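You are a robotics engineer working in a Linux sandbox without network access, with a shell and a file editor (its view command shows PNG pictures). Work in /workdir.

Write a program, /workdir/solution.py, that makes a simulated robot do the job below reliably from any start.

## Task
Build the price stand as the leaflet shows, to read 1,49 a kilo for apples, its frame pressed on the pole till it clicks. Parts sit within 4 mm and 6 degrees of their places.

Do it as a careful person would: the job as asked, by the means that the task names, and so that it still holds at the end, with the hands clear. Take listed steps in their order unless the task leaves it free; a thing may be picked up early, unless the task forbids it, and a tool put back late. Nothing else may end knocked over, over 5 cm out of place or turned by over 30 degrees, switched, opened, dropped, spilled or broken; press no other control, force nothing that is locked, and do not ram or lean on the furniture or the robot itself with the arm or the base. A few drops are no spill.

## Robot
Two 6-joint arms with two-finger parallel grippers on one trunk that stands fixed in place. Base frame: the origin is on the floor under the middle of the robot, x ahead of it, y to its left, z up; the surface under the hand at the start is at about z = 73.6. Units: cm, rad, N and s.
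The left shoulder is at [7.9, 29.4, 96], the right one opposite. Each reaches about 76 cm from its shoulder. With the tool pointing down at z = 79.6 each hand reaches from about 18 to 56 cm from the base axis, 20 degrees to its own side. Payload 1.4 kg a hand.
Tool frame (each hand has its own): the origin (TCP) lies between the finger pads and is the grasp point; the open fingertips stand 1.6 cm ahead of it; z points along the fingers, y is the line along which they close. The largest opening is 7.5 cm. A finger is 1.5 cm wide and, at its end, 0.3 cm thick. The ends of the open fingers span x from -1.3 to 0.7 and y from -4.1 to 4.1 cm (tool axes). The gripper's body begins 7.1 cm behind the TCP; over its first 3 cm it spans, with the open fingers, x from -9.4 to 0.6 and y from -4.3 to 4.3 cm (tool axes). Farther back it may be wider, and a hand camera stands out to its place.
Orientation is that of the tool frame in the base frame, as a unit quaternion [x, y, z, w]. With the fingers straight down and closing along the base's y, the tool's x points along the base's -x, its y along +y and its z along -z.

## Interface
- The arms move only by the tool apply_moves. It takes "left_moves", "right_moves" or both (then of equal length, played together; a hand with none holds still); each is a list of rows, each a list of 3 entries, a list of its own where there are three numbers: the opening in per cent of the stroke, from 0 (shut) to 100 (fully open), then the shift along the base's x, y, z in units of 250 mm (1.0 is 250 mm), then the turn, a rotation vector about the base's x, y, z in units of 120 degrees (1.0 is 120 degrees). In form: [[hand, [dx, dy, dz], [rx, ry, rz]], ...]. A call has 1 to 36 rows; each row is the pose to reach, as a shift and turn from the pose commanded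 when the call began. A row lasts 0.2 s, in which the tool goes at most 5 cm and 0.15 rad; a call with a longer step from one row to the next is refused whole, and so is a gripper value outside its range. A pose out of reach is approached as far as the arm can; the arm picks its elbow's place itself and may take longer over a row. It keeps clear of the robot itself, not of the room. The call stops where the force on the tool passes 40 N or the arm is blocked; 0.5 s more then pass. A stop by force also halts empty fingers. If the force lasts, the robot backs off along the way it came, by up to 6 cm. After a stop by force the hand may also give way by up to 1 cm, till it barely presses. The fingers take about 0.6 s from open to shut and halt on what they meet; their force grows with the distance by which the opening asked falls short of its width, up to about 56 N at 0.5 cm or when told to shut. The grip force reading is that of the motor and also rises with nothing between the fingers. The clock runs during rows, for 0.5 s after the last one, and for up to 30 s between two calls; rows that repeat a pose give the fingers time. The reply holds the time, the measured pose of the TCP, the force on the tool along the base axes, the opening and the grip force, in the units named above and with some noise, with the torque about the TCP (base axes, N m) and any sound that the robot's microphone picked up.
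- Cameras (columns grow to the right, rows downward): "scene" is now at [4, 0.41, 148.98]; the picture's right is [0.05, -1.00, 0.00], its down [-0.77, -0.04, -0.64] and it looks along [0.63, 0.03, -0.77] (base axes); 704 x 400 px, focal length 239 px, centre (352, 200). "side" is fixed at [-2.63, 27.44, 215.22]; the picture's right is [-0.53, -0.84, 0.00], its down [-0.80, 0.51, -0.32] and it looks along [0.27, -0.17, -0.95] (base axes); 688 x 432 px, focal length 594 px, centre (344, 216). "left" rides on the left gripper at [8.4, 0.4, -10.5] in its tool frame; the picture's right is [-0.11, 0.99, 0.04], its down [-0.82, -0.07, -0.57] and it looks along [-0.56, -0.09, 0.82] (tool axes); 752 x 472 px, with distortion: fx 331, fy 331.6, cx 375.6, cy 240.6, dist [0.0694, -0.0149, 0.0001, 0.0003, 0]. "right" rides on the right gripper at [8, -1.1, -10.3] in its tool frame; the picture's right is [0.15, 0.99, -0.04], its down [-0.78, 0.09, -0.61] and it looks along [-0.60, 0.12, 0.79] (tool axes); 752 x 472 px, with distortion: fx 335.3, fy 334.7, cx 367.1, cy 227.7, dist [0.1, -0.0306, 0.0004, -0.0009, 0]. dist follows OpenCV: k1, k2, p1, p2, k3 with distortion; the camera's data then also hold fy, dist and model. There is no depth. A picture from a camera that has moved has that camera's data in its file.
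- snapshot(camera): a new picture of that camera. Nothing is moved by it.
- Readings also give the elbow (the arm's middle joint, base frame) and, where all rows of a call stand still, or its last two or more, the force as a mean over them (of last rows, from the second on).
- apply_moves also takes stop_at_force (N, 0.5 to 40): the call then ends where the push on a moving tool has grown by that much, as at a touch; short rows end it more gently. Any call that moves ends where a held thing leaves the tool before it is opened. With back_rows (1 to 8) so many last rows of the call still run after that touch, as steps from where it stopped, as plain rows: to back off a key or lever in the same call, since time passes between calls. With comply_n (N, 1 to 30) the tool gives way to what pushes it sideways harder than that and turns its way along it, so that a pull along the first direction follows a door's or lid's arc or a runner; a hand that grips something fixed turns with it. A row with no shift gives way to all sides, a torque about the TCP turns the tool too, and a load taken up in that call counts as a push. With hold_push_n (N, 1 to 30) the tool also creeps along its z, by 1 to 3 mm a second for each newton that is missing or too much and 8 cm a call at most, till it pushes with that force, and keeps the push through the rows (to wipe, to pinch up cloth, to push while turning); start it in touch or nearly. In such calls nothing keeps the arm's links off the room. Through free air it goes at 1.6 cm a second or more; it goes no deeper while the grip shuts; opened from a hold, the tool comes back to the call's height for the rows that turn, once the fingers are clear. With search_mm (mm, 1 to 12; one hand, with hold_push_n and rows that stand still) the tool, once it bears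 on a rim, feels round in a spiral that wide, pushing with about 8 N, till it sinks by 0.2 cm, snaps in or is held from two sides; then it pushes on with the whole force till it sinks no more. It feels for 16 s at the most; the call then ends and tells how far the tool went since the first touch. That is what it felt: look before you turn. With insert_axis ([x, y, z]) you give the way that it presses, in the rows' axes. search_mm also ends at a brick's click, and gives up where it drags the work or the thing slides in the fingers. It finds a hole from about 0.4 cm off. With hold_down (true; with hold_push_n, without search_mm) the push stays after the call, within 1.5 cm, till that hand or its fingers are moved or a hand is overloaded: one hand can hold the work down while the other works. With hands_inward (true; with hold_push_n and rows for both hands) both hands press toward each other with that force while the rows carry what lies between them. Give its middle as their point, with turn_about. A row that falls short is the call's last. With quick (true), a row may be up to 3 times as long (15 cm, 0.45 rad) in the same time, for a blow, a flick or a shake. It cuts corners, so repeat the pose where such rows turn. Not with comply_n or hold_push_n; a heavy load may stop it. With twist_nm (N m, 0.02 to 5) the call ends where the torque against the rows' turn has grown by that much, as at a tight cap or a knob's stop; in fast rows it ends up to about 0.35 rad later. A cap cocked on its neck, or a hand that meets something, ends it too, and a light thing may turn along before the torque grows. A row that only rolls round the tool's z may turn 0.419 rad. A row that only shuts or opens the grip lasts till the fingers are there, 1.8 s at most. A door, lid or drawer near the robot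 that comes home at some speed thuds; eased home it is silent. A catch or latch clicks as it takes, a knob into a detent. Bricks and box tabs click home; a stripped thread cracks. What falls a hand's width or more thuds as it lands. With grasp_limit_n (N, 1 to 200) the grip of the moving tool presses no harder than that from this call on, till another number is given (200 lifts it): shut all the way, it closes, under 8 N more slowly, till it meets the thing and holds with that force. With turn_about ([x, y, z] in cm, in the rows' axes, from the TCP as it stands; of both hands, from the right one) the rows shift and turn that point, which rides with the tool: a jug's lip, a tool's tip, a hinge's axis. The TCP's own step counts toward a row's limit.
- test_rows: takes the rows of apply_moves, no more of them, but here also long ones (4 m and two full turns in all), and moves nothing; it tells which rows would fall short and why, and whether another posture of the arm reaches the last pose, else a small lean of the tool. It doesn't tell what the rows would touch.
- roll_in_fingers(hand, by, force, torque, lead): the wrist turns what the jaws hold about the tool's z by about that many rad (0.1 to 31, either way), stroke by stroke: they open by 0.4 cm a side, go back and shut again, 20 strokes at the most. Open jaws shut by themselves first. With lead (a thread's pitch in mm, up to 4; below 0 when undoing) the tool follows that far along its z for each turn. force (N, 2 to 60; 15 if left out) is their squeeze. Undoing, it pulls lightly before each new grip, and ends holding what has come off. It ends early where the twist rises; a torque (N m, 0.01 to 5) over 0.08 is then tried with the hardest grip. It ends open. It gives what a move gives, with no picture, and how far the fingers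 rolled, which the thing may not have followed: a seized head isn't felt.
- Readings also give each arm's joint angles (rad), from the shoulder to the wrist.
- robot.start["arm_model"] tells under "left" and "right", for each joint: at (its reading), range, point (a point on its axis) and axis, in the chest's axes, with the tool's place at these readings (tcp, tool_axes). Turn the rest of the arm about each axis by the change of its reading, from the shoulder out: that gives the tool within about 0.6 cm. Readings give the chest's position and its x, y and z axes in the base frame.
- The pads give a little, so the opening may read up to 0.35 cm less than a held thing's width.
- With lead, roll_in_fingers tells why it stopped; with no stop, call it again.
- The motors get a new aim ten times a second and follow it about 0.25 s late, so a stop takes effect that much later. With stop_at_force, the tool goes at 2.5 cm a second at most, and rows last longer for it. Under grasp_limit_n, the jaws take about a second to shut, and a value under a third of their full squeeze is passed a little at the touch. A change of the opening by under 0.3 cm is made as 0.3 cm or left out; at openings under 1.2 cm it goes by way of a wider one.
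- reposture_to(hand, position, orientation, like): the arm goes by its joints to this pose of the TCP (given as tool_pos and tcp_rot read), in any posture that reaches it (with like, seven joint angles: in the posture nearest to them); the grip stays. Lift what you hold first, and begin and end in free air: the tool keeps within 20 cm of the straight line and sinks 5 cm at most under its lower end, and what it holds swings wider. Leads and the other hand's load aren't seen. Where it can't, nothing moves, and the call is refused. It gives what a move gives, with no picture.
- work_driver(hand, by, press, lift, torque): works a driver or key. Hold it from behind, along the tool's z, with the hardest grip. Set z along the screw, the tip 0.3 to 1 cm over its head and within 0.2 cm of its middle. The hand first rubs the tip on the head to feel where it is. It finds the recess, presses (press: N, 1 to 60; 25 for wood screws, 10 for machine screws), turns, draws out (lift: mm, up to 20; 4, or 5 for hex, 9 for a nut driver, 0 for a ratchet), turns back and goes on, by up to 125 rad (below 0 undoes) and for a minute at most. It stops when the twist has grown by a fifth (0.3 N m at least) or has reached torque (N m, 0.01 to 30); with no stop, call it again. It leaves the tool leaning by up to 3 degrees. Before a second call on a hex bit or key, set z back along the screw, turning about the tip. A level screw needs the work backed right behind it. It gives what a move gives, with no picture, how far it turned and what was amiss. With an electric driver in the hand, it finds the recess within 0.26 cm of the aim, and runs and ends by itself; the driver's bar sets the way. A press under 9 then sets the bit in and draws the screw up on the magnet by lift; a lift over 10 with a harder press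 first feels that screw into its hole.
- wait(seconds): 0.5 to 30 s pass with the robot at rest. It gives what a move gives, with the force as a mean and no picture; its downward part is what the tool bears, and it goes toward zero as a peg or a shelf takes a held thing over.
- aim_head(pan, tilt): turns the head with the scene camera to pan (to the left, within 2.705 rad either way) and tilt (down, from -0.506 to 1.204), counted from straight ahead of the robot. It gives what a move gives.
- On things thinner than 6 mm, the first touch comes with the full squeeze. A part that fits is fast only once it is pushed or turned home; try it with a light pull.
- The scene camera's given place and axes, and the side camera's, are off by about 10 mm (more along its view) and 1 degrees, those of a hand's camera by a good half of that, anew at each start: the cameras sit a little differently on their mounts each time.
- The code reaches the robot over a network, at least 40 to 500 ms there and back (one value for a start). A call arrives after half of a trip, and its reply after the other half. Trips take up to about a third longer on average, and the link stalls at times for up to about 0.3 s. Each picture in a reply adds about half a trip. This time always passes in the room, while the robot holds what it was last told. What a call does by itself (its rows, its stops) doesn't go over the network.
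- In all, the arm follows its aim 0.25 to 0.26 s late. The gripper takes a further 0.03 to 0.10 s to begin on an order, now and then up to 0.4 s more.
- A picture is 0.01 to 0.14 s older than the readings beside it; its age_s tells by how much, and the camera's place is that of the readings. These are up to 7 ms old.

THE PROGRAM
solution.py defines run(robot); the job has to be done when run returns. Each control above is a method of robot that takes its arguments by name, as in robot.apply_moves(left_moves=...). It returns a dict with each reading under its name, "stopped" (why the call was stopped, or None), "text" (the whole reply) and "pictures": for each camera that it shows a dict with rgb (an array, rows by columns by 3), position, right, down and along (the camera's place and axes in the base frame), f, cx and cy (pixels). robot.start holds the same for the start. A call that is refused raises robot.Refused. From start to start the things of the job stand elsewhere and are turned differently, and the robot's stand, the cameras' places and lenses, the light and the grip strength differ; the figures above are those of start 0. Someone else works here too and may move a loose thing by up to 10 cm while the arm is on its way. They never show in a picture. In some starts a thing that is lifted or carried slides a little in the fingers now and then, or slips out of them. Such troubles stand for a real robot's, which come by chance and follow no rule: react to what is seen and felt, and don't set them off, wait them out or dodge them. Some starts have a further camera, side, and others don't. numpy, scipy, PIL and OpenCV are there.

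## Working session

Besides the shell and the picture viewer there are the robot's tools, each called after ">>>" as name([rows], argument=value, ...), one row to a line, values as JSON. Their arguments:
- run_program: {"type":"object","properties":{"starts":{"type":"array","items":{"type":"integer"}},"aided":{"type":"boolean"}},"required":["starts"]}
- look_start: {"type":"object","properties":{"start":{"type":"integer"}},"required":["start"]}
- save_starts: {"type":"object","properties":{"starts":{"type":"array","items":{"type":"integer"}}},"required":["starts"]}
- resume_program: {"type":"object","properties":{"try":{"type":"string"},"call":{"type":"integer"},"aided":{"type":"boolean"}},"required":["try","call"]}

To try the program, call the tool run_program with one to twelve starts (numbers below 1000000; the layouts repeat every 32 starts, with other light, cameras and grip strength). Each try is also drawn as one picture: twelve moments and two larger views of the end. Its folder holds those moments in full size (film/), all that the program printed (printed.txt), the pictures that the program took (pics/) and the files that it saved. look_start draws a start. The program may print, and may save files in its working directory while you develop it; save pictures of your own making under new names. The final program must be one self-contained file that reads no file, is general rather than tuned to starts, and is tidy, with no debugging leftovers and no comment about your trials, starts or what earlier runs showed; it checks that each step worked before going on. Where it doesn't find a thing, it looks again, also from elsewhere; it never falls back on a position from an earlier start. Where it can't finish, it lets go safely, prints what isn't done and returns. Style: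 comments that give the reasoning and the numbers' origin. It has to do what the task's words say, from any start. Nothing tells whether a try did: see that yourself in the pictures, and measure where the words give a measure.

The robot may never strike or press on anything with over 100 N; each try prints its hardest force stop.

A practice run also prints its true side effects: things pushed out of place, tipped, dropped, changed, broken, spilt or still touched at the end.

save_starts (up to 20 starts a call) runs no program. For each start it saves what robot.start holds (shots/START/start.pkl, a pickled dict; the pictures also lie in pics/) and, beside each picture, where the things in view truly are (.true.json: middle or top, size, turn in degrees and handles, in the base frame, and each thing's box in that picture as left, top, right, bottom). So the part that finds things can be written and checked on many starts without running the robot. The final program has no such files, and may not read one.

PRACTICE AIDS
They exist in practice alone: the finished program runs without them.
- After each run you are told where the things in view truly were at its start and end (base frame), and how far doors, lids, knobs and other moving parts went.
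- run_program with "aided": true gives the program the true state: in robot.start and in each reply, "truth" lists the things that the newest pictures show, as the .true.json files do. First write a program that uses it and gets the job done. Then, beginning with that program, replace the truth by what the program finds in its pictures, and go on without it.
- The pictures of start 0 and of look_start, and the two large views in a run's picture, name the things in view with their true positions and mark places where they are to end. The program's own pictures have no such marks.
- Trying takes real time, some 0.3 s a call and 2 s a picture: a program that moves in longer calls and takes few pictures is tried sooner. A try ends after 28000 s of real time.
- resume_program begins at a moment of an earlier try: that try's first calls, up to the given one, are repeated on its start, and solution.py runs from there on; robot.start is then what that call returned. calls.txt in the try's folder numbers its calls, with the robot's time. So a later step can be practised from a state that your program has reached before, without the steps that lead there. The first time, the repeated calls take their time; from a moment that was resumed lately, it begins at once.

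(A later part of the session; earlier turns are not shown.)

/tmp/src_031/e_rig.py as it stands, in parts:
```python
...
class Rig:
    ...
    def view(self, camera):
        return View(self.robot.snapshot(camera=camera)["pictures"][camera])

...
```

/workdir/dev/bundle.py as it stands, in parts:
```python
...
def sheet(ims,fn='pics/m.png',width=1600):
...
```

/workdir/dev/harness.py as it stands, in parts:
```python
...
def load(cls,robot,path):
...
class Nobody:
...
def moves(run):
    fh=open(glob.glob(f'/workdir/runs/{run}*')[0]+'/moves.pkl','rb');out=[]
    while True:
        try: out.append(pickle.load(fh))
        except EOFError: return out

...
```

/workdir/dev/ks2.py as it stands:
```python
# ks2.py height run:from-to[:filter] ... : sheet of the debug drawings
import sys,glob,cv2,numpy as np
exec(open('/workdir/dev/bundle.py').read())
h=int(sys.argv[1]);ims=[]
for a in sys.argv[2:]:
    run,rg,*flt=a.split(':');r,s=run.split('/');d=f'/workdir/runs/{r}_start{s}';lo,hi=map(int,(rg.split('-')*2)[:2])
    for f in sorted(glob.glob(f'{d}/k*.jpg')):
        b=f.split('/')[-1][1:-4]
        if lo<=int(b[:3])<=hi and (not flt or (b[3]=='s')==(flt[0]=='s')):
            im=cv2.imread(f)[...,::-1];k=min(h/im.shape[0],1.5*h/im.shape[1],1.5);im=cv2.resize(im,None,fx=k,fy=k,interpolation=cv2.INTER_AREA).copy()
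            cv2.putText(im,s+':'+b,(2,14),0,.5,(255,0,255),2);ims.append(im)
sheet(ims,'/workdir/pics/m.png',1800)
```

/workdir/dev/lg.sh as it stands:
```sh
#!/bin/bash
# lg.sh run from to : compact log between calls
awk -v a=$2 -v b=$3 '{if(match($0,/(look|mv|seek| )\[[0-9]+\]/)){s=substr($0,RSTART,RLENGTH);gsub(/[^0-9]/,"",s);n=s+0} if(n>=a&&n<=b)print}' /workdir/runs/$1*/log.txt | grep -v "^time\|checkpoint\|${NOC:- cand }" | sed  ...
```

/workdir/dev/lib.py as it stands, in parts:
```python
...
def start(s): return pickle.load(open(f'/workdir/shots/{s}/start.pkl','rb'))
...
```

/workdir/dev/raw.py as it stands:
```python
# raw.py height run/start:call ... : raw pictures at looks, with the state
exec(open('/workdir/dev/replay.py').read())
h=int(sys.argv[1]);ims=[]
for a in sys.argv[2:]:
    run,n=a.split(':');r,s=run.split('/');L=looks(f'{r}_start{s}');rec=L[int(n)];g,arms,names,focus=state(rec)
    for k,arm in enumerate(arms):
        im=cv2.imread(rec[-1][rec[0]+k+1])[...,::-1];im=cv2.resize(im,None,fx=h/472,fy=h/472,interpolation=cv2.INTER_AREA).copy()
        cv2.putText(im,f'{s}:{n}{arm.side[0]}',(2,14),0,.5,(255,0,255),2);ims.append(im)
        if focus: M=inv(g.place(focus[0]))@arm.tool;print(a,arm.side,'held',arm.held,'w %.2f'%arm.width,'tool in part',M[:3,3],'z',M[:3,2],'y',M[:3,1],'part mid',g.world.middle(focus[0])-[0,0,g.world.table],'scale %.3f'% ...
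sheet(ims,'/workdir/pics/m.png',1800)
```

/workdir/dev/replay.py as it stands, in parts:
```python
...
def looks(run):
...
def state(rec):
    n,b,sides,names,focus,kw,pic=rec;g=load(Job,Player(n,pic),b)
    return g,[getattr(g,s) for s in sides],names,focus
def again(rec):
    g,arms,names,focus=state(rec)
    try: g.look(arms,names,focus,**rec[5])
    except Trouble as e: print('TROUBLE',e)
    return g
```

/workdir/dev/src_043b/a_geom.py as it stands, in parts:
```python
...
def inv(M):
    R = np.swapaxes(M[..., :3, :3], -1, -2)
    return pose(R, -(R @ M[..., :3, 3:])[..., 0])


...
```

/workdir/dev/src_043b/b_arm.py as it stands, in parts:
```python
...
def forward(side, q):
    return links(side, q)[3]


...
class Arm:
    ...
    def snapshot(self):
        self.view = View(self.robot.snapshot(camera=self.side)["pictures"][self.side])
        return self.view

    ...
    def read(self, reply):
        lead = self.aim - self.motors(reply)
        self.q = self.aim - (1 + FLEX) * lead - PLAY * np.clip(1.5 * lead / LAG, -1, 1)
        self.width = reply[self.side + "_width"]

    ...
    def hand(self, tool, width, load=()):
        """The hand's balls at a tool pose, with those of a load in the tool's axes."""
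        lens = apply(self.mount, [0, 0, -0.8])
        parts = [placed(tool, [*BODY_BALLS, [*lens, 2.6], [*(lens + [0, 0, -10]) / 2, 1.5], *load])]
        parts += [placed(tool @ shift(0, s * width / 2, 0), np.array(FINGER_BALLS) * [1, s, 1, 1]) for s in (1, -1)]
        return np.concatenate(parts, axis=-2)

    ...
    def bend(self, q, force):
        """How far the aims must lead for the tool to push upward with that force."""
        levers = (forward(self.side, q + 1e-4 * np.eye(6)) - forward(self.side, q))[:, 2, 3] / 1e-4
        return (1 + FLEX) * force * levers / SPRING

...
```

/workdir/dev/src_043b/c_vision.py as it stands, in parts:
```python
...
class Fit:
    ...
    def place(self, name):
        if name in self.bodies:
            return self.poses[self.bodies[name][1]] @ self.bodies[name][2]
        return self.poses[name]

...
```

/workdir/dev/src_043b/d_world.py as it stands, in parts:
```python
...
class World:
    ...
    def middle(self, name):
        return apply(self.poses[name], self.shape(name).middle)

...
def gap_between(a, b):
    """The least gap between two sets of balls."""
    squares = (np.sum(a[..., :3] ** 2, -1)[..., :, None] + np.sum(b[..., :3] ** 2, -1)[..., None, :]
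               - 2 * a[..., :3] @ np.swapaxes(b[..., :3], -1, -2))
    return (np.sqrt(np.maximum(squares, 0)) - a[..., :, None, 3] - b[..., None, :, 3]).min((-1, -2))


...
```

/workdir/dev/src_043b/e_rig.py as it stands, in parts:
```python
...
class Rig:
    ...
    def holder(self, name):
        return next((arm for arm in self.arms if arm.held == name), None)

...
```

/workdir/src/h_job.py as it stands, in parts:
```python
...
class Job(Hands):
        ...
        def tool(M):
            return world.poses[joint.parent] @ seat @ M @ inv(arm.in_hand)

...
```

View /workdir/pics/m.png

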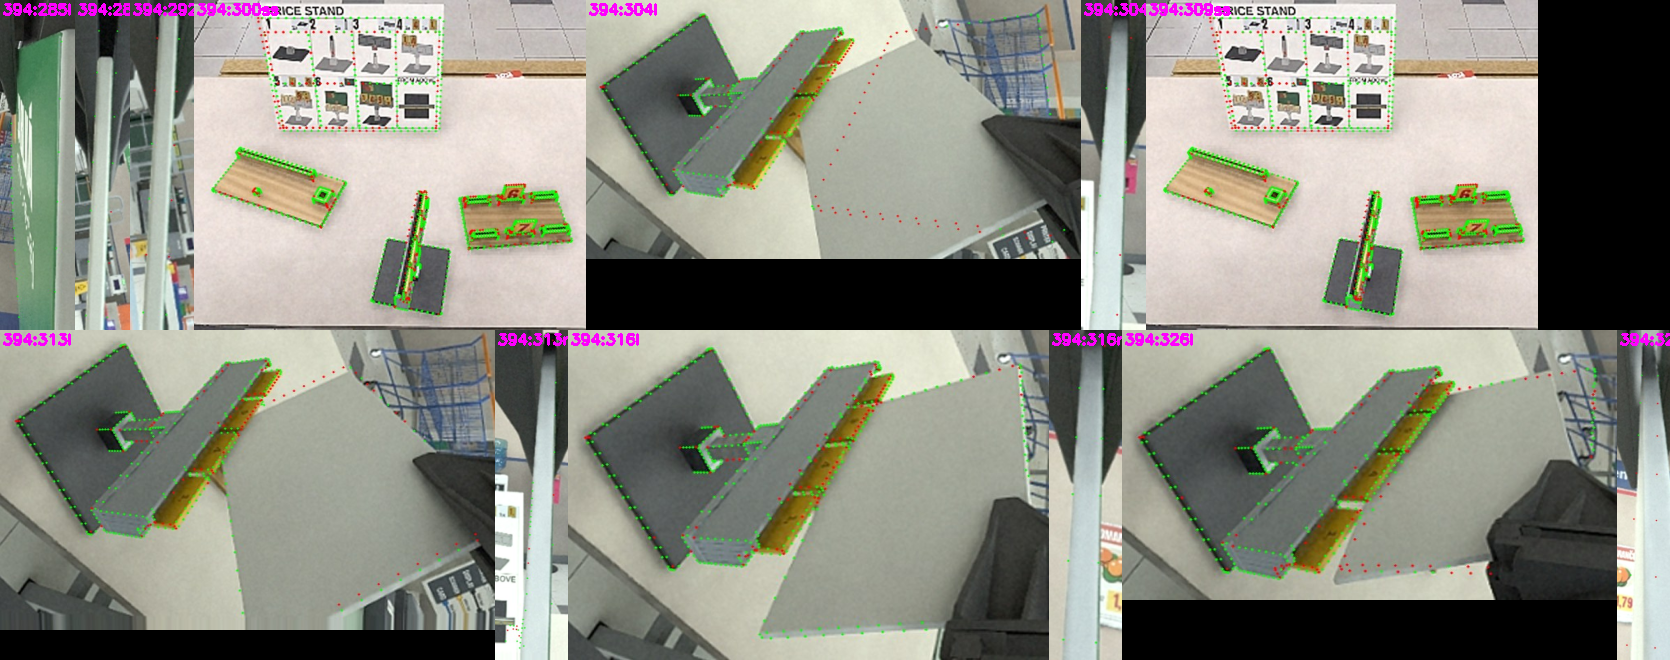

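```bash
cd /workdir && python3 dev/raw.py 280 044/394:274 044/394:285 044/394:292 044/394:304 044/394:326; cat > /tmp/a.py <<'E'
exec(open('/workdir/dev/replay.py').read())
for run in sorted(glob.glob('/workdir/runs/04[034]_*')):
    L=looks(run.split('/')[-1])
    for n,rec in L.items():
        if 'card' in rec[4]:
            g,arms,names,focus=state(rec)
            a=g.holder('card')
            if a and len(arms)==1:
                M=inv(a.in_hand);c=g.world.middle('card')-a.tool[:3,3];tq=np.cross(c,[0,0,-1])@a.tool[:3,1]
                print(run[-12:],n,a.side[0],'w%.2f'%a.width,'grasp',M[:3,3]/g.world.scale,M[:3,2],'lever %.1f'%tq,'scale %.2f'%g.world.scale)
E
python3 /tmp/a.py
```

```text
044/394:274 left held card w 0.34 tool in part [ 0.35  0.03 11.37] z [-0.71 -0.   -0.7 ] y [ 0.01 -1.   -0.  ] part mid [33.71  1.13 35.46] scale 1.046 mount [-0.26 -0.11 -0.93  0.29  0.18  0.34]
044/394:285 right held None w 3.02 tool in part [-4.28  0.09 11.4 ] z [ 0.87  0.01 -0.5 ] y [-0.    1.    0.01] part mid [33.66  0.86 35.64] scale 1.046 mount [ 0.29 -0.03  0.02  0.48  0.29  0.14]
044/394:285 left held card w 0.34 tool in part [ 0.78  0.   11.23] z [-0.71 -0.   -0.71] y [ 0.01 -1.   -0.  ] part mid [33.66  0.86 35.64] scale 1.046 mount [-0.26 -0.11 -0.93  0.29  0.18  0.34]
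044/394:292 right held card w 0.34 tool in part [-4.12  0.   11.63] z [ 0.87 -0.   -0.5 ] y [-0.  1.  0.] part mid [33.36  0.5  35.92] scale 1.046 mount [ 0.29 -0.03  0.02  0.48  0.29  0.14]
044/394:304 right held card w 0.32 tool in part [-4.12  0.   11.63] z [ 0.87 -0.   -0.5 ] y [-0.  1.  0.] part mid [32.02  1.97 27.69] scale 1.046 mount [ 0.29 -0.03  0.02  0.48  0.29  0.14]
044/394:304 left held None w 7.49 tool in part [-10.77  15.21   8.06] z [ 0.43 -0.72 -0.55] y [-0.42  0.38 -0.83] part mid [32.02  1.97 27.69] scale 1.046 mount [-0.26 -0.11 -0.93  0.29  0.18  0.34]
044/394:326 right held card w 0.36 tool in part [-4.79 -0.   12.24] z [ 0.99  0.   -0.13] y [0.   1.   0.01] part mid [33.85  1.52 23.78] scale 1.046 mount [ 0.29 -0.03  0.02  0.48  0.29  0.14]
044/394:326 left held None w 7.49 tool in part [-14.    14.29  12.08] z [ 0.47 -0.7  -0.53] y [-0.48  0.3  -0.82] part mid [33.85  1.52 23.78] scale 1.046 mount [-0.26 -0.11 -0.93  0.29  0.18  0.34]
040_start172 287 l w0.33 grasp [ 0.11 -0.   11.21] [ 0.5   0.   -0.87] lever -0.0 scale 1.01
040_start175 264 l w0.29 grasp [ 7.32 -0.   10.91] [-0.5  -0.   -0.87] lever 7.3 scale 1.00
040_start176 273 l w0.36 grasp [ 0.08 -0.   11.18] [ 0.49  0.   -0.87] lever 0.0 scale 1.11
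040_start178 267 l w0.34 grasp [ 0.02 -0.   11.02] [ 0.5   0.   -0.87] lever 0.0 scale 1.05
040_start179 339 l w0.27 grasp [ 0.   -0.   11.17] [ 0.71  0.   -0.7 ] lever -0.0 scale 0.95
040_start180 287 l w0.36 grasp [ 0.08 -0.   11.16] [ 0.7   0.   -0.71] lever -0.1 scale 1.07
040_start181 322 r w0.32 grasp [ 7.45 -0.   11.03] [-1. -0. -0.] lever 7.7 scale 1.05
040_start181 324 r w0.32 grasp [ 7.37  0.01 11.06] [-1. -0.  0.] lever 3.4 scale 1.05
040_start181 338 l w0.32 grasp [ 0.08 -0.   10.86] [ 0.5   0.   -0.87] lever 2.7 scale 1.05
040_start182 284 l w0.36 grasp [ 4.02 -0.   10.91] [ 0.51  0.   -0.86] lever -4.4 scale 1.10
040_start182 329 r w0.36 grasp [ 7.5  -0.   10.99] [-0.51  0.   -0.86] lever -4.0 scale 1.10
040_start182 338 r w0.36 grasp [ 7.5  -0.   10.99] [-0.51  0.   -0.86] lever -3.3 scale 1.10
040_start182 353 l w0.36 grasp [-4.15 -0.   10.91] [ 0.5   0.   -0.87] lever 2.8 scale 1.10
040_start184 251 l w0.31 grasp [ 0.14 -0.   10.91] [ 0.25  0.   -0.97] lever -0.1 scale 1.00
043_start320 246 l w0.31 grasp [ 0.05 -0.   10.8 ] [ 0.26  0.   -0.97] lever -0.1 scale 0.96
043_start330 349 l w0.34 grasp [ 0.16 -0.   10.68] [-0.24  0.   -0.97] lever -0.2 scale 1.05
043_start330 352 l w0.34 grasp [ 0.16  0.   10.61] [-0.25 -0.01 -0.97] lever 0.3 scale 1.05
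043_start330 370 r w0.34 grasp [-7.44  0.   11.22] [ 0.96  0.   -0.27] lever -1.6 scale 1.05
043_start330 372 r w0.34 grasp [-7.39 -0.02 11.58] [ 0.97 -0.01 -0.25] lever -3.8 scale 1.05
043_start330 386 l w0.34 grasp [ 7.37 -0.   11.  ] [-0.96 -0.   -0.26] lever 6.4 scale 1.05
043_start330 394 l w0.34 grasp [ 7.13 -0.02 10.96] [-0.97  0.   -0.25] lever 6.5 scale 1.05
043_start331 319 l w0.29 grasp [ 0.05 -0.   10.88] [ 0.49  0.   -0.87] lever -0.0 scale 0.97
043_start332 307 l w0.33 grasp [-4.01 -0.   11.15] [ 0.5   0.   -0.86] lever 4.1 scale 1.01
043_start339 355 l w0.30 grasp [ 0.03 -0.   11.06] [ 0.7   0.   -0.71] lever 0.0 scale 0.92
043_start341 266 r w0.32 grasp [ 7.58  0.   11.36] [-1.   -0.    0.02] lever 7.8 scale 1.04
043_start341 268 r w0.32 grasp [ 7.58  0.   11.38] [-1.   -0.    0.02] lever 2.7 scale 1.04
043_start341 288 l w0.32 grasp [-0.17 -0.   10.87] [ 0.51  0.   -0.86] lever 2.8 scale 1.04
043_start344 267 l w0.31 grasp [-4.13 -0.   10.99] [-0.25 -0.   -0.97] lever -4.1 scale 0.98
043_start344 269 l w0.31 grasp [-4.14  0.01 11.03] [-0.26 -0.   -0.97] lever 0.1 scale 0.98
043_start344 286 r w0.31 grasp [ 7.64 -0.   10.91] [-0.97  0.   -0.24] lever -0.1 scale 0.98
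043_start350 262 l w0.33 grasp [-7.49 -0.   11.27] [-0.27  0.   -0.96] lever 7.7 scale 1.04
043_start350 264 l w0.33 grasp [-7.43 -0.01 11.37] [-0.17  0.01 -0.98] lever 0.9 scale 1.04
043_start350 271 l w0.33 grasp [-7.52 -0.04 11.41] [-0.25 -0.   -0.97] lever 1.2 scale 1.04
043_start350 292 r w0.33 grasp [ 7.38 -0.   10.97] [-0.86  0.   -0.5 ] lever -0.5 scale 1.04
044_start390 282 l w0.34 grasp [ 4.09 -0.   11.16] [ 0.51  0.   -0.86] lever -4.1 scale 1.05
044_start391 314 r w0.29 grasp [ 4.13  0.   10.82] [-0.96 -0.   -0.26] lever 3.9 scale 0.94
044_start394 271 l w0.34 grasp [-0.02 -0.   11.03] [-0.72 -0.   -0.7 ] lever -0.1 scale 1.05
044_start394 274 l w0.34 grasp [ 0.34  0.03 10.86] [-0.71 -0.   -0.7 ] lever 0.2 scale 1.05
044_start394 292 r w0.34 grasp [-3.94 -0.   11.11] [ 0.87  0.   -0.5 ] lever 0.8 scale 1.05
044_start394 334 r w0.32 grasp [-4.57 -0.   11.7 ] [ 0.99  0.   -0.13] lever -5.2 scale 1.05
044_start394 340 r w0.32 grasp [-4.57 -0.   11.7 ] [ 0.99  0.   -0.13] lever -4.5 scale 1.05
044_start396 289 l w0.32 grasp [ 4.13 -0.   11.09] [ 0.49  0.   -0.87] lever -4.2 scale 1.02
044_start399 256 l w0.30 grasp [ 4.    0.   11.14] [-0.7  -0.   -0.71] lever 4.0 scale 0.98
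044_start399 259 l w0.30 grasp [ 3.89 -0.01 11.19] [-0.7   0.01 -0.71] lever 3.3 scale 0.98
044_start399 284 l w0.30 grasp [ 3.85 -0.   11.25] [-0.7   0.   -0.71] lever 4.4 scale 0.98
044_start399 306 l w0.30 grasp [ 3.86 -0.01 11.22] [-0.7   0.   -0.72] lever 2.0 scale 0.98
044_start399 323 r w0.32 grasp [ 0.04 -0.   10.97] [ 0.86  0.   -0.52] lever -1.2 scale 0.98
044_start400 259 l w0.37 grasp [ 3.97 -0.   10.88] [ 0.51  0.   -0.86] lever -4.2 scale 1.06
044_start401 246 l w0.32 grasp [-4.12 -0.   11.41] [-0.87 -0.   -0.5 ] lever -4.1 scale 1.01
044_start401 248 l w0.32 grasp [-4.12  0.   11.38] [-0.86  0.   -0.51] lever -3.3 scale 1.01
044_start401 263 r w0.32 grasp [ 0.27 -0.    1.45] [-0.  0.  1.] lever 2.9 scale 1.01
044_start401 265 r w0.32 grasp [ 0.27 -0.01  1.49] [-0.01  0.    1.  ] lever 0.2 scale 1.01
044_start401 280 l w0.32 grasp [ 0.07 -0.   11.  ] [ 0.5   0.   -0.86] lever 0.2 scale 1.01
044_start403 261 l w0.27 grasp [-0.13 -0.   11.11] [ 0.71  0.   -0.7 ] lever 0.2 scale 0.92
044_start404 269 l w0.36 grasp [ 3.81 -0.   11.09] [-0.72 -0.   -0.69] lever 4.0 scale 1.06
044_start404 272 l w0.34 grasp [ 3.69 -0.01 11.13] [-0.72  0.   -0.7 ] lever 4.1 scale 1.06
044_start404 289 r w0.36 grasp [-4.01 -0.   11.03] [ 0.72  0.   -0.7 ] lever 0.4 scale 1.06
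044_start409 276 l w0.29 grasp [-0.01 -0.   11.04] [-0.87 -0.   -0.49] lever -0.0 scale 0.96
044_start409 278 l w0.29 grasp [-0.06 -0.02 11.09] [-0.87  0.   -0.49] lever -0.4 scale 0.96
044_start409 299 l w0.29 grasp [-0.15  0.01 11.09] [-0.87  0.   -0.5 ] lever -1.5 scale 0.96
044_start409 319 r w0.30 grasp [-4.   -0.   10.96] [ 0.71  0.   -0.71] lever 3.6 scale 0.96
044_start411 277 l w0.29 grasp [ 0.01 -0.   11.02] [ 0.5   0.   -0.87] lever -0.0 scale 0.95
```

View /workdir/pics/m.png

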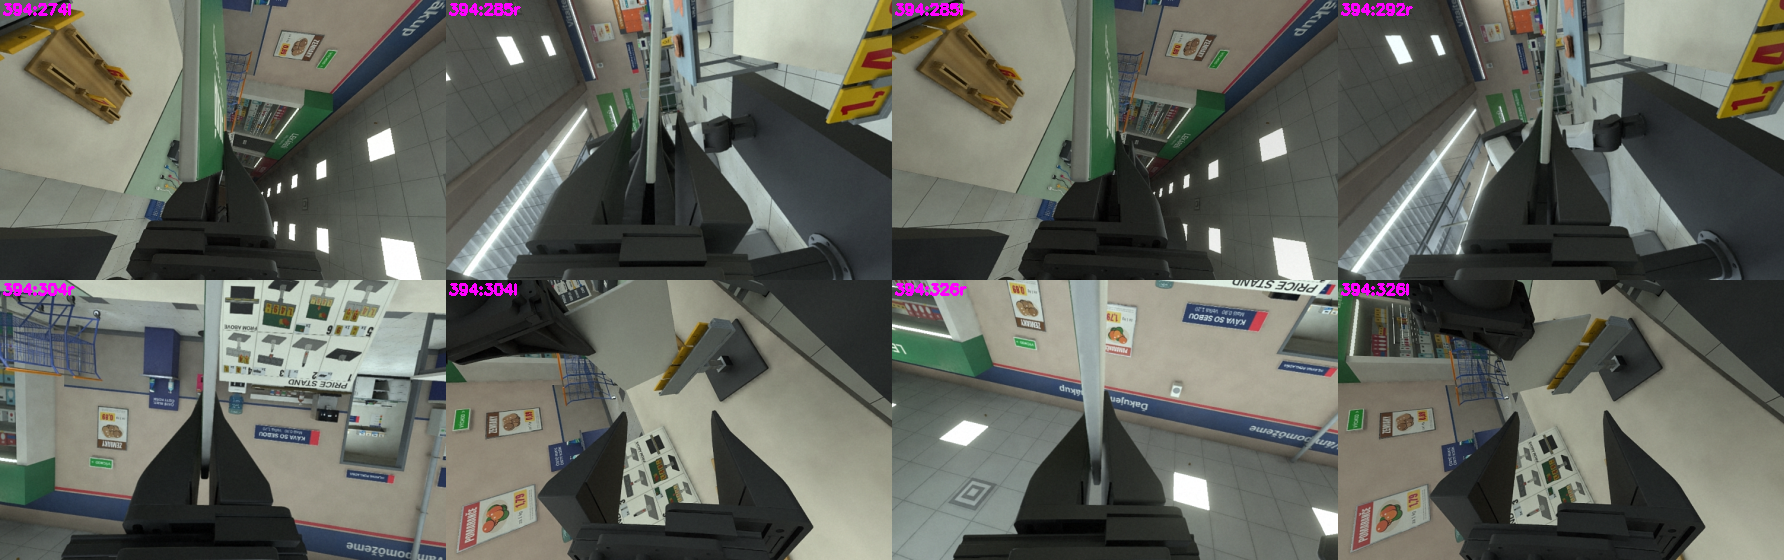

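View /workdir/runs/044_start414/film.png

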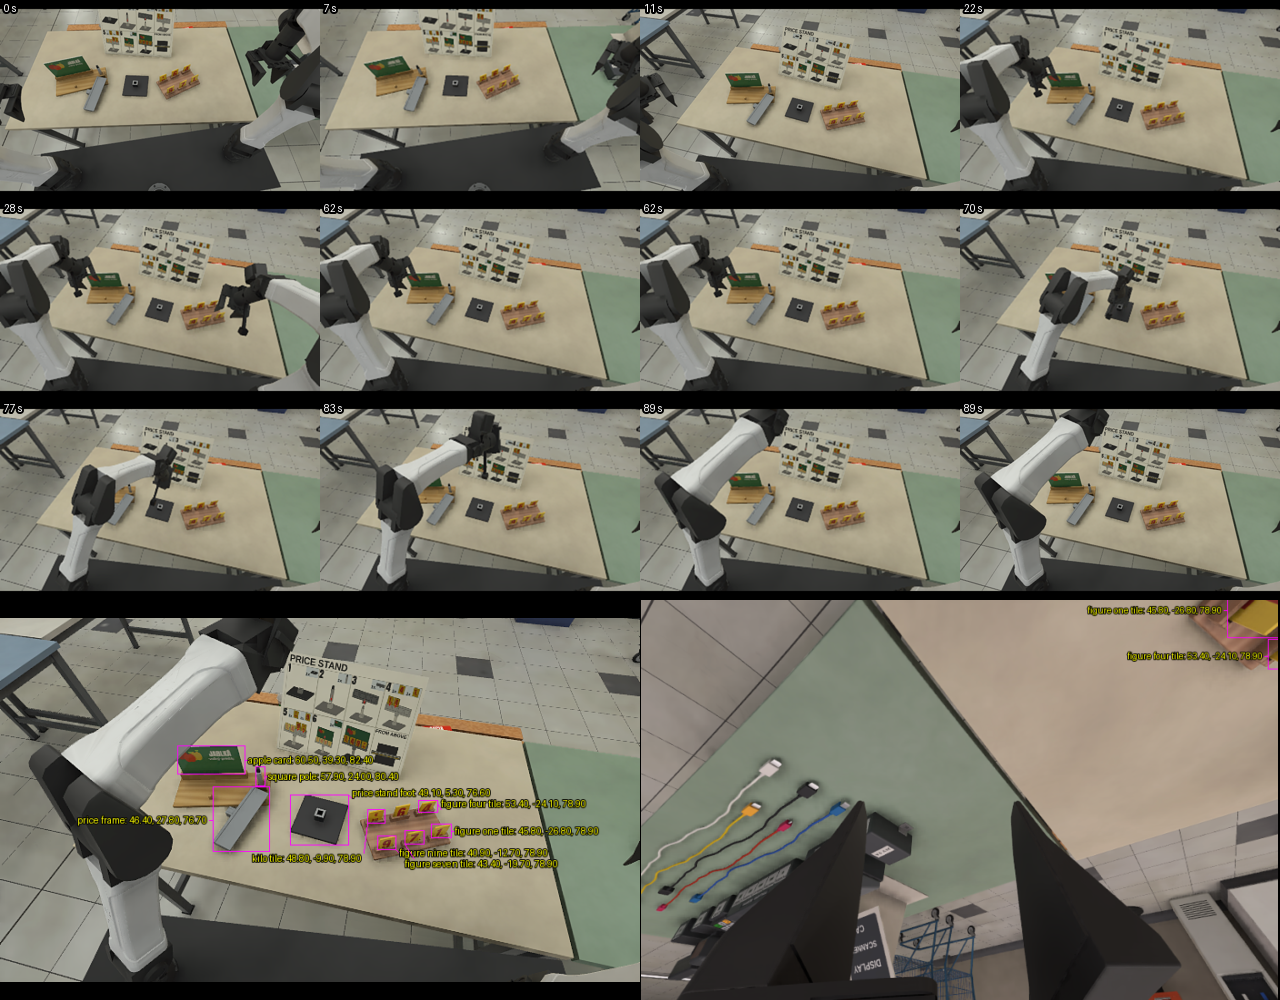

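```bash
cd /workdir && cat > /tmp/a.py <<'E'
exec(open('/workdir/dev/replay.py').read())
np.set_printoptions(precision=3)
for m in moves('044_start414')[-2:]: print(m[0],m[1],m[2],m[4],m[5])
g=load(Job,Nobody(),'/workdir/runs/044_start414/state_end.pkl')
for a in g.arms: print(a.q,a.aim,a.lag,a.load,a.width,a.held,forward(a.side,a.q)[:3,3],a.bend(a.q,a.load))
E
python3 /tmp/a.py; dev/lg.sh 044_start401 20 30
```

```text
16 left [-0.544  0.769  1.431  0.584 -0.096 -0.347] [-0.535  0.865  1.389  0.526 -0.093 -0.341] [-0.527  0.897  1.37   0.49  -0.088 -0.328]
18 left [-0.535  0.865  1.389  0.526 -0.093 -0.341] [-0.534  0.867  1.386  0.524 -0.095 -0.339] [-0.532  0.876  1.381  0.51  -0.088 -0.336]
[-0.523  0.379  0.995 -0.592 -0.109 -0.347] [-0.529  0.35   0.973 -0.617 -0.096 -0.361] [[-0.012 -0.036 -0.02  -0.034 -0.024 -0.017]
 [ 0.01   0.028  0.021  0.025  0.022  0.014]] 12.058016740804442 0.0 foot [ 53.414   3.015 145.364] [ 0.    -0.085 -0.069 -0.257  0.003 -0.018]
[-0.848  0.007  1.598  1.206  0.006 -0.002] [-0.851  0.008  1.592  1.208  0.008 -0.003] [[-0.015 -0.039 -0.019 -0.023 -0.02  -0.016]
 [ 0.01   0.03   0.016  0.023  0.016  0.011]] 0 7.5 None [ 26.102 -52.971 103.424] [ 0. -0. -0. -0.  0. -0.]
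 look[20] l S[0.8] foot:0.8 dl[-0. -0. 0. 0. -0. -0.] d_foot[0.0 0.0 -0.0 0.0 -0.1 0.0]
 mv[21] l travel 9.5 miss [-0.2 0.0 -0.1] F [3.2, -2.6, -12.5]
 look[22] l S[0.8] foot:0.8 dl[-0. 0. 0. -0. -0. 0.] d_foot[-0. 0. -0. 0.0 -0.0 -0.]
 [23] apply_moves: NOTE ['stopped in row 7 (left hand): the held thing left the tool; the commanded pose is now the measured one']
Trouble with the foot: the left arm was stopped (stopped in row 7 (left hand): the held thing left the tool; the commanded pose is now the measured one)
===== foot
 mv[26] l grip 0.0 miss [0.9 -0.7 0.9] F [-0.3, 0.6, -2.4]
 mv[27] l travel 54.7 miss [0.0 0.1 -0.1] F [0.9, 0.0, -1.1]
 seek[29] foot scene True 0.8s table
 seek[29] board scene True 2.7s table
 seek[29] rack scene True 1.8s table
===== pole
 mv[30] l travel 45.9 miss [-0.0 -0.0 -0.0] F [-4.1, 1.5, -0.1]
```

```bash
cd /workdir && dev/lg.sh 044_start399 259 276 200; dev/lg.sh 044_start399 286 297 200;dev/lg.sh 044_start409 278 291 200; python3 dev/ks2.py 300 044/399:263-272 044/399:293-295 044/409:282-289
```

```text
 look[259] l S[0.8] card:0.8 dl[0. -0. 0. 0. 0. -0.] d_card[0.0 0.0 -0.0 0.0 -0.1 -0.]
 mv[261] r travel 55.9 miss [0.0 -0.0 0.0] F [0.5, -1.6, 0.1]
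 look[263] r+l S[0.8] card:0.85/0.8 dr[0.0 -0.0 0.0 -0.3 0.1 -0.1] dl[-0.0 -0.0 -0.0 0.2 -0.0 0.3] d_card[0.0 0.0 0.0 -0.0 -0.0 -0.4]
 mv[264] r trace 2.5 miss [-0.2 0.0 -0.1] F [1.1, -0.7, 0.9]
 look[266] r+l S[0.8] card:0.82/0.8 dr[0.0 -0.0 0.0 0.2 0.0 0.] dl[-0.0 -0.0 -0.0 -0.0 -0.0 -0.0] d_card[-0.0 0.0 0.0 0.1 0.5 0.1]
 mv[267] r trace 3.5 miss [0.0 -0.3 0.2] F [-2.3, -2.0, -2.1]
 look[269] r+l S[0.8] card:0.81/0.8 dr[0.0 -0.0 0.0 -0.1 -0.0 0.] dl[-0.0 -0.0 -0.0 0.0 -0.0 0.0] d_card[-0.0 0.0 0. -0.0 -0.0 -0.0]
 mv[270] r settle 0.5 miss [0.1 -0.1 0.2] F [-0.8, -2.4, -1.6]
 mv[271] r settle 0.3 miss [0.1 0.0 0.1] F [-0.9, -1.7, -2.2]
 mv[272] r settle 0.2 miss [-0.0 0.0 -0.0] F [-1.0, -0.7, -1.6]
 mv[273] r grip 0.0 miss [0. -0. 0.0] F [-1.7, -1.5, -1.3]
 mv[274] r grip 0.0 miss [-0.0 0.0 0.1] F [-1.7, -2.9, -2.7]
Trouble with the card: the fingers didn't close on the card as they should
===== card
 mv[275] l grip 0.0 miss [-0.0 -0.1 -0.1] F [0.1, 0.5, -0.5]
 mv[276] r trace 5.0 miss [0.1 -0.0 0.0] F [0.4, 2.0, 2.2]
 mv[286] r travel 50.2 miss [0.2 0.2 0.1] F [-2.6, -0.5, -2.2]
 look[288] r+l S[0.8] card:0.88/0.8 dr[0.2 -0.0 -0.1 0.3 1.1 0.0] dl[0.0 -0.0 -0.2 -0.1 0.7 -0.2] d_card[0.3 0.0 0.0 0.0 -0.8 0.3]
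 mv[289] r trace 2.7 miss [0. -0.0 0.2] F [0.3, -1.1, 1.8]
 look[291] r+l S[0.8] card:0.86/0.8 dr[0. -0. -0.0 -0.0 0.0 0.1] dl[0.0 -0. -0. -0.0 0.0 0.0] d_card[0.0 -0.0 -0.0 -0.0 -0.0 0.0]
 mv[292] r trace 3.7 miss [-0.1 -0.0 0.2] F [0.8, -0.4, 1.3]
 look[294] r+l S[0.6] card:0.66/0.8 dr[0.0 0. 0.0 -0.1 0.1 0.0] dl[-0.0 0. -0.0 0.0 0.0 0.0] d_card[-0. -0. 0.0 -0.0 -0.0 -0.0]
 mv[295] r grip 0.0 miss [-0.0 0.0 -0.0] F [1.3, -0.2, -0.4]
 mv[296] r grip 0.0 miss [0.0 -0.0 -0.] F [1.4, 0.0, 0.6]
Trouble with the card: the fingers didn't close on the card as they should
===== card
 mv[297] l grip 0.0 miss [-0.0 -0.0 0.0] F [0.7, -0.4, -1.3]
 look[278] l S[0.7] card:0.7 dl[0. 0. -0. -0. 0. 0.] d_card[0.0 0. 0.0 0.1 0.1 0.0]
 mv[280] r travel 53.5 miss [0.1 -0.1 -0.] F [0.3, -0.3, 0.5]
 look[282] r+l S[0.7] card:0.77/0.7 dr[0.1 0.1 -0.1 -0.8 0.4 0.4] dl[0.0 0.1 -0.2 -0.3 0.1 0.7] d_card[0.2 -0.2 0.0 -0.7 -0.0 -0.0]
 mv[283] r trace 3.0 miss [-0.0 0.0 0.2] F [0.8, -1.0, 1.2]
 look[285] r+l S[0.7] card:0.74/0.7 dr[0.0 0. -0.0 -0.1 0.2 0.1] dl[-0. 0. -0.0 -0.0 0.0 0.0] d_card[0.0 -0.0 0.0 -0.1 -0.1 0.0]
 mv[286] r trace 3.5 miss [-0.0 -0.0 0.1] F [1.2, 0.3, 2.6]
 look[288] r+l S[0.7] card:0.72/0.7 dr[0.1 0.0 -0.0 -0.2 0.2 -0.0] dl[-0. 0.0 -0.0 0.0 0.0 0.0] d_card[0.0 -0.0 -0. -0.0 0.0 -0.1]
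 mv[289] r grip 0.0 miss [-0.0 0.0 -0.1] F [1.0, -0.6, -0.3]
 mv[290] r grip 0.0 miss [-0. 0.0 -0.] F [0.5, 0.1, 0.1]
Trouble with the card: the fingers didn't close on the card as they should
===== card
 mv[291] l grip 0.0 miss [0.0 0.0 0.0] F [-0.1, 0.1, -0.9]
```

View /workdir/pics/m.png

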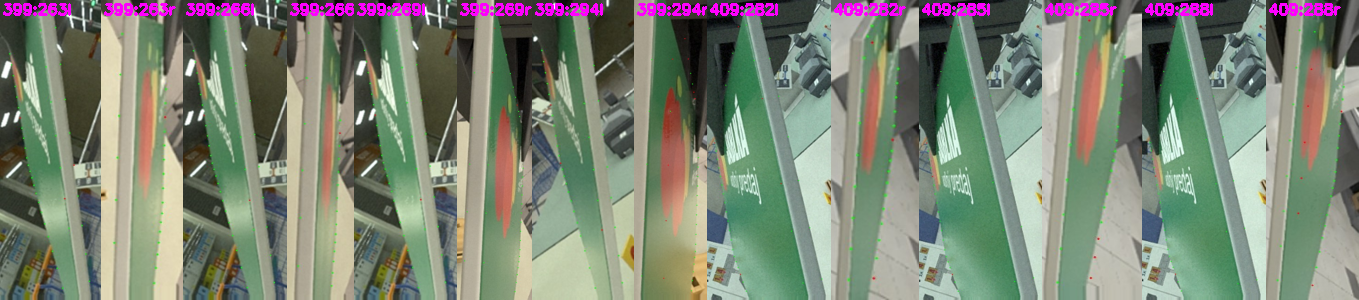

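```bash
cd /workdir && cat > /tmp/a.py <<'E'
exec(open('/workdir/dev/replay.py').read())
ims=[]
for run,n in (('044_start399',269),('044_start399',294),('044_start409',288),('044_start394',285)):
    rec=looks(run)[n];g=again(rec)
    a,b=g.left,g.right
    print(run,n,'gap',gap_between(a.hand(a.tool,a.width),b.hand(b.tool,0.4)),[(inv(g.place('card'))@x.tool)[:3,[3,2,0]].T.ravel() for x in g.arms])
    for x in g.arms:
        im=x.view.rgb.copy() if hasattr(x.view,'rgb') else None
        f=rec[-1][rec[0]+1+rec[2].index(x.side)];im=cv2.imread(f)[...,::-1][100:400,250:500];ims.append(cv2.resize((255*(im/255.)**.6).astype('uint8'),None,fx=1.5,fy=1.5))
sheet(ims,'/workdir/pics/m.png',1520)
E
python3 /tmp/a.py
```

```text
044_start399 269 gap 1.0548550793086904 [array([ 3.77, -0.  , 11.01, -0.7 ,  0.  , -0.71,  0.71, -0.  , -0.7 ]), array([-0.35, -0.31, 10.68,  0.86, -0.01, -0.5 , -0.5 ,  0.  , -0.86])]
044_start399 294 gap 0.7524044489442232 [array([ 3.78, -0.01, 10.99, -0.7 ,  0.  , -0.72,  0.72,  0.  , -0.7 ]), array([-0.01, -0.01, 10.94,  0.87, -0.  , -0.5 , -0.5 ,  0.  , -0.87])]
044_start409 288 gap 0.7811304616338008 [array([-0.14,  0.01, 10.64, -0.87,  0.  , -0.5 ,  0.5 ,  0.  , -0.87]), array([-3.96, -0.01, 10.63,  0.7 ,  0.01, -0.71, -0.71, -0.01, -0.7 ])]
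044_start394 285 gap 1.7771243297173096 [array([ 0.92, -0.01, 10.81, -0.71,  0.  , -0.71,  0.71,  0.  , -0.71]), array([-3.92,  0.09, 10.8 ,  0.87,  0.  , -0.49, -0.49,  0.01, -0.87])]
```

View /workdir/pics/m.png

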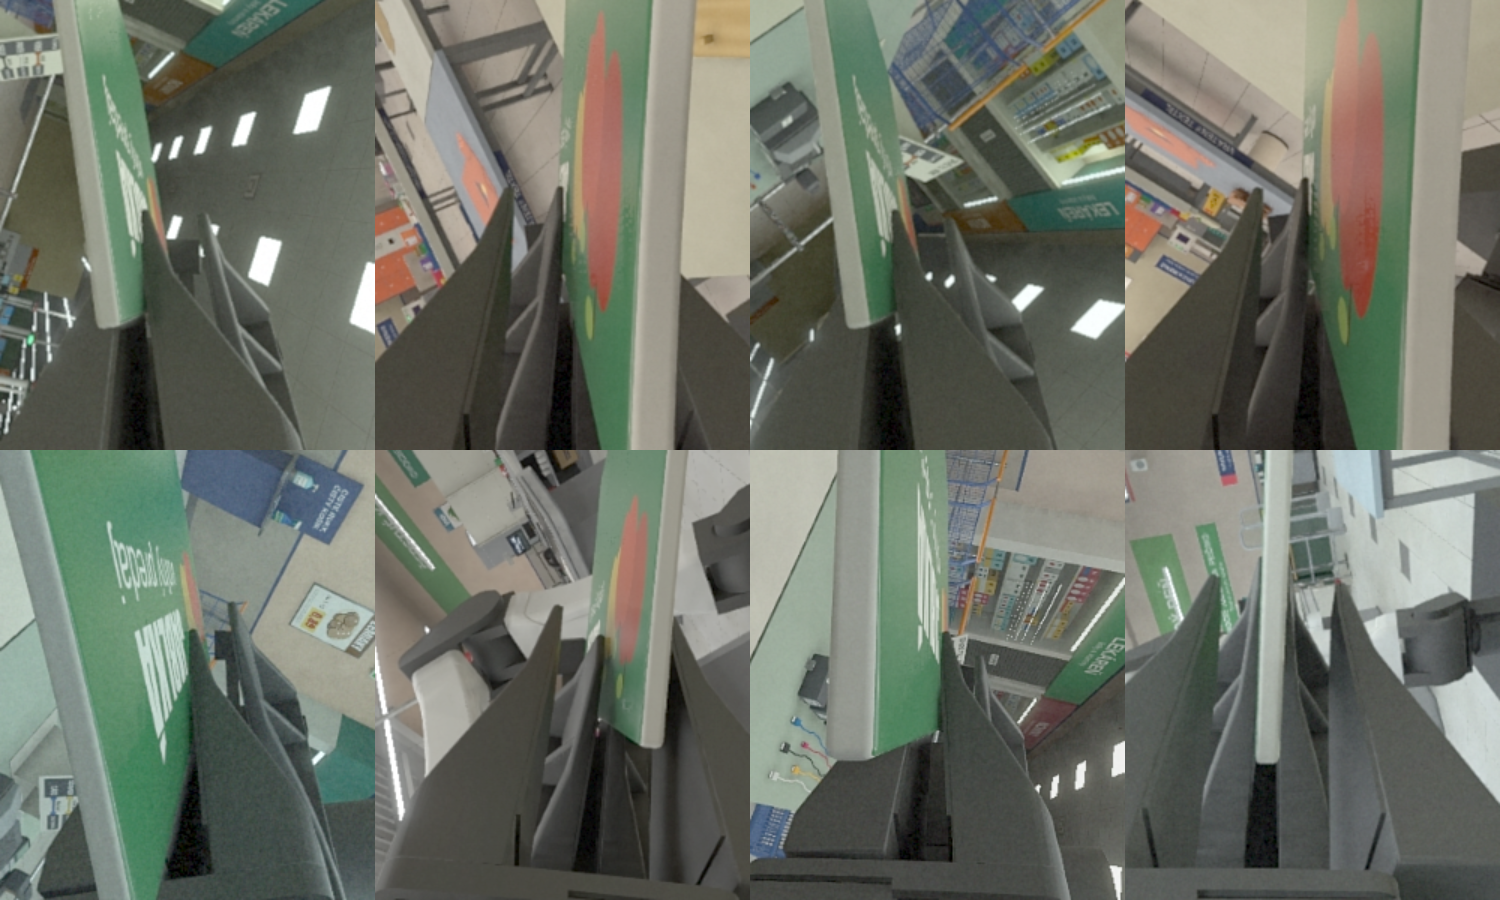

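```bash
cd /workdir && cat > solution.py <<'E'
def run(robot):
    print(robot.start['left_width'],robot.start['right_width'],robot.start['right_grasp_force'])
    robot.aim_head(pan=0,tilt=0.9)
    robot.snapshot(camera='scene');robot.snapshot(camera='left');robot.snapshot(camera='right')
E
sed -n '/^class Fit/,$p' src/c_vision.py
```

```text
class Fit:
    """Least squares over the poses of cameras and things. Edges seen in the
    pictures and soft ties between poses (what the readings say) pull on them."""

    def __init__(self):
        self.poses = {"base": np.eye(4)}
        self.views, self.bodies, self.ties, self.blocks = {}, {}, [], []
        self.found = {}

    def add_view(self, name, view, M):
        self.views[name], self.poses[name] = view, M

    def add_body(self, name, shape, M, on=None, views=None):
        """A thing to look for. With `on` it rides rigidly on that other pose."""
        self.bodies[name] = (shape, on or name, inv(self.poses[on]) @ M if on else np.eye(4), views)
        if not on:
            self.poses[name] = M

    def add_block(self, shape, M, margin, on="base", views=None):
        """A thing that only hides others."""
        self.blocks.append((shape, on, inv(self.poses[on]) @ M, margin, views))

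    def tie(self, a, b, sigma, relative=None, at=None):
        """Holds b near its pose relative to a: sigma is three lengths and three
        angles, in b's axes or in those of the pose `at` that rides on b."""
        relative = inv(self.poses[a]) @ self.poses[b] if relative is None else relative
        weight = np.diag(1 / np.asarray(sigma, float))
        self.ties.append((a, b, inv(relative), weight if at is None else weight @ adjoint(inv(at))))

    def place(self, name):
        if name in self.bodies:
            return self.poses[self.bodies[name][1]] @ self.bodies[name][2]
        return self.poses[name]

    def visible(self, v, name, M=None):
        """Edge points of a body in a view: in its carrier's and the camera's
        axes, pixels, normals, weights and numbers."""
        view, camera = self.views[v], self.poses[v]
        shape, _, offset, _ = self.bodies[name]
        M = self.place(name) if M is None else M
        points, tangents, weight, index = shape.edges(apply(inv(M), camera[:3, 3]))
        seen = inv(camera) @ M
        local = apply(seen, points)
        pixels = view.project(local)
        step = view.project(local + 0.05 * tangents @ seen[:3, :3].T) - pixels
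        length = norm(step, axis=1)
        # An edge that points almost at the camera has no direction in the picture.
        keep = view.usable(pixels) & (local[:, 2] > 2) & (length * local[:, 2] > 0.0125 * view.focal[0])
        others = [(b[0], self.place(n), 0.04) for n, b in self.bodies.items()
                  if n != name and (b[3] is None or v in b[3])]
        others += [(b[0], self.poses[b[1]] @ b[2], b[3]) for b in self.blocks if b[4] is None or v in b[4]]
        for other, at, margin in others:
            i = np.flatnonzero(keep)
            into = inv(at)
            keep[i] = ~other.hides(apply(into, camera[:3, 3]), apply(into @ M, points[i]), margin)
        normals = np.c_[-step[:, 1], step[:, 0]] / np.maximum(length, 1e-9)[:, None]
        return [x[keep] for x in (apply(offset, points), local, pixels, normals, weight, index)]

    def rate(self, name, poses):
        """How well a body's edges match at each of many poses that show it from
        much the same side as its present one."""
        shape, _, offset, views = self.bodies[name]
        hits, total = np.zeros(len(poses)), 8
        for v in views or self.views:
            points, _, _, _, weight, index = self.visible(v, name)
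            every = len(points) // 120 + 1
            points, weight, index = apply(inv(offset), points[::every]), weight[::every], index[::every]
            hits += self.views[v].support(inv(self.poses[v]) @ poses, points, shape.tangents[index]) @ weight
            total += weight.sum()
        return hits / total

    def match(self, reach):
        """Pairs each visible edge point with the likeliest edge on its normal."""
        self.found = {}
        for v, view in self.views.items():
            for name, (_, _, _, views) in self.bodies.items():
                if views is not None and v not in views:
                    continue
                points, _, pixels, normals, weight, index = self.visible(v, name)
                if not len(points):
                    continue
                steps, s = view.profile(pixels, normals, reach)
                peak = (s[:, 1:-1] >= s[:, :-2]) & (s[:, 1:-1] > s[:, 2:]) & (s[:, 1:-1] > 0.4 * EDGE)
                good = s[:, 1:-1] / (s[:, 1:-1] + 2 * EDGE)
                k = np.argmax(peak * good * np.exp(-(steps[1:-1] / reach) ** 2), axis=1)
                i = np.arange(len(k))
                a, b, c = s[i, k], s[i, k + 1], s[i, k + 2]
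                offset = steps[k + 1] + np.clip((a - c) / np.minimum(a - 2 * b + c, -1e-9), -1, 1) / 4
                strength = peak[i, k] * b ** 2 / (b ** 2 + EDGE ** 2)
                self.found[v, name] = dict(points=points, normals=normals, weight=weight, index=index,
                                           target=pixels + offset[:, None] * normals,
                                           strength=strength, miss=-offset)

    def solve(self, reaches=(6, 4, 3, 2, 2)):
        names = [n for n in self.poses if n != "base"]
        slot = {n: slice(6 * i, 6 * i + 6) for i, n in enumerate(names)}
        for reach in reaches:
            self.match(reach)
            for soft in (reach / 2, reach / 3, reach / 4):
                H, g = 1e-6 * np.eye(6 * len(names)), np.zeros(6 * len(names))
                for residual, jacobians in self.terms(soft):
                    jacobians = [(slot[n], J) for n, J in jacobians if n in slot]
                    for i, Ji in jacobians:
                        g[i] += Ji.T @ residual
                        for j, Jj in jacobians:
                            H[i, j] += Ji.T @ Jj
                step = -np.linalg.solve(H, g)
                for n in names:
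                    self.poses[n] = self.poses[n] @ untwist(step[slot[n]])
        return self

    def terms(self, soft):
        for a, b, back, weight in self.ties:
            relative = inv(self.poses[a]) @ self.poses[b]
            yield weight @ twist(back @ relative), [(b, weight), (a, -weight @ adjoint(inv(relative)))]
        for (v, name), m in self.found.items():
            view, carrier = self.views[v], self.bodies[name][1]
            seen = inv(self.poses[v]) @ self.poses[carrier]
            local = apply(seen, m["points"])
            m["miss"] = np.sum((view.project(local) - m["target"]) * m["normals"], axis=1)
            # Neighbouring points err alike, so each counts as if 1 px uncertain.
            w = np.sqrt(m["weight"] * m["strength"]) / (1 + (m["miss"] / (1.5 * soft)) ** 2)
            z = np.maximum(local[:, 2:], 0.5)
            d = m["normals"] * view.focal / z
            d = np.c_[d, -np.sum(d * local[:, :2], axis=1) / z[:, 0]] * w[:, None]
            e = d @ seen[:3, :3]
            yield w * m["miss"], [(v, -np.c_[d, np.cross(local, d)]),
                                  (carrier, np.c_[e, np.cross(m["points"], e)])]

    def quality(self, name=None, view=None):
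        """Share of the visible edge points that have an edge within about a
        pixel, and their weighted number."""
        ms = [m for (v, n), m in self.found.items() if name in (None, n) and view in (None, v)]
        total = sum(m["weight"].sum() for m in ms)
        hits = sum(np.sum(m["weight"] * m["strength"] * np.exp(-m["miss"] ** 2)) for m in ms)
        return hits / max(total, 8), total


def search(fit, v, names, doubt, rng, best):
    """Coarse search for the camera's true pose. It is swung at random round what
    it sees, each such try is slid across the picture, and the slide becomes a turn."""
    view, camera, hits = fit.views[v], fit.poses[v], []
    seen = [fit.visible(v, n) for n in names]
    local, normals, weight = (np.concatenate([s[k] for s in seen]) for k in (1, 3, 4))
    if len(local) < 8:
        return []
    every, reach = len(local) // 150 + 1, int(10 + 40 * doubt)
    local, normals, weight = local[::every], normals[::every], weight[::every]
    k = np.round(np.arctan2(normals[:, 1], normals[:, 0]) * 12 / np.pi).astype(int) % 12
    maps, slides, middle = view.edge_maps(5), np.arange(-reach, reach + 1, 2), local.mean(0)
    for size in np.linspace(0, 1.3, int(20 + 80 * doubt)) ** 0.5:
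        x = size * doubt * rng.normal(size=4)
        change = shift(*0.7 * x[3] * unit(middle)) @ turn(0.04 * x[:3], middle)
        pixels = view.project(apply(inv(change), local))
        # A turn of the camera moves the picture's rim farther than its middle.
        gain = 1 + view.rays(pixels)[:, :2] ** 2
        x = np.clip(pixels[:, :1] + gain[:, :1] * slides + 0.5, 0, view.width - 1).astype(int)
        y = np.clip(pixels[:, 1:] + gain[:, 1:] * slides + 0.5, 0, view.height - 1).astype(int)
        score = np.tensordot(weight / weight.sum(), maps[k[:, None, None], y[:, :, None], x[:, None, :]], 1)
        score -= 0.05 * (slides[:, None] ** 2 + slides ** 2) / reach ** 2
        i, j = np.unravel_index(score.argmax(), score.shape)
        hits.append((score[i, j], camera @ change @ turn([slides[i] / view.focal[1], -slides[j] / view.focal[0], 0])))
    return [M for _, M in sorted(hits, key=lambda hit: -hit[0])[:best]]


def best_of(fit, starts, reaches=(6, 4, 3, 2), names=(None,), view=None):
    """Solves the fit from several sets of first guesses and keeps the best: each
    named thing counts alike, with the matches that it has beyond chance."""
    origin, results = dict(fit.poses), []
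    for guess in starts:
        fit.poses = {**origin, **guess}
        fit.solve(reaches)
        strain = sum(r @ r for (r, _), _ in zip(fit.terms(1), fit.ties))
        results.append(([fit.quality(n, view) for n in names], strain, fit.poses))
    qualities, strains, poses = zip(*results)
    share, count = np.transpose(qualities)
    matches = (share - 0.3) * count / (count.max(1, keepdims=True) + 8)
    fit.poses = poses[np.argmax(matches.mean(0) - 0.003 * np.array(strains))]
    return fit.solve((2, 2))
```

>>> resume_program(try="044_start399", call=273)

```text
start 399: the program ran to its end; ended at 740 s after 4 calls; force stops 0; side effects: price card is still touched; picture: runs/045_start399/film.png
truly, at the start (base frame, cm): price stand foot middle [35.7, 9.7, 76.0], turned -6.0 degrees; square pole middle [45.5, 22.0, 79.6], turned 160.0 degrees; figure one tile middle [51.9, -15.6, 78.2], turned 68.0 degrees; figure four tile middle [46.6, -28.6, 78.2], turned -112.0 degrees; figure nine tile middle [44.9, -12.8, 78.2], turned -112.0 degrees; kilo tile middle [39.7, -25.8, 78.2], turned 68.0 degrees; apple card middle [55.8, 32.2, 81.4], turned -118.0 degrees; price frame middle [40.8, 34.8, 76.1], turned -19.0 degrees; parts board middle [50.6, 31.7, 76.1], turned -118.0 degrees; figure seven tile middle [42.3, -19.3, 78.2], turned -112.0 degrees; figure six tile middle [49.2, -22.1, 78.2], turned -112.0 degrees; tile rack middle [45.8, -20.7, 75.8], turned -112.0 degrees; leaflet middle [73.3, -0.3, 87.7], turned -93.0 degrees
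truly, at the end (base frame, cm): price stand foot middle [29.1, -7.7, 76.0], turned -114.0 degrees; square pole middle [29.1, -7.7, 79.4], turned 157.0 degrees; figure one tile middle [22.8, -5.6, 87.5], turned -23.0 degrees; figure four tile middle [26.8, -7.3, 87.5], turned -23.0 degrees; figure nine tile middle [30.9, -9.0, 87.5], turned -23.0 degrees; kilo tile middle [35.1, -10.8, 87.5], turned -23.0 degrees; apple card middle [41.1, 3.4, 113.1], turned 85.0 degrees; price frame middle [29.1, -7.7, 85.6], turned -23.0 degrees; figure seven tile middle [42.1, -19.2, 78.2], turned -113.0 degrees
0.28 0.84 58.9
```

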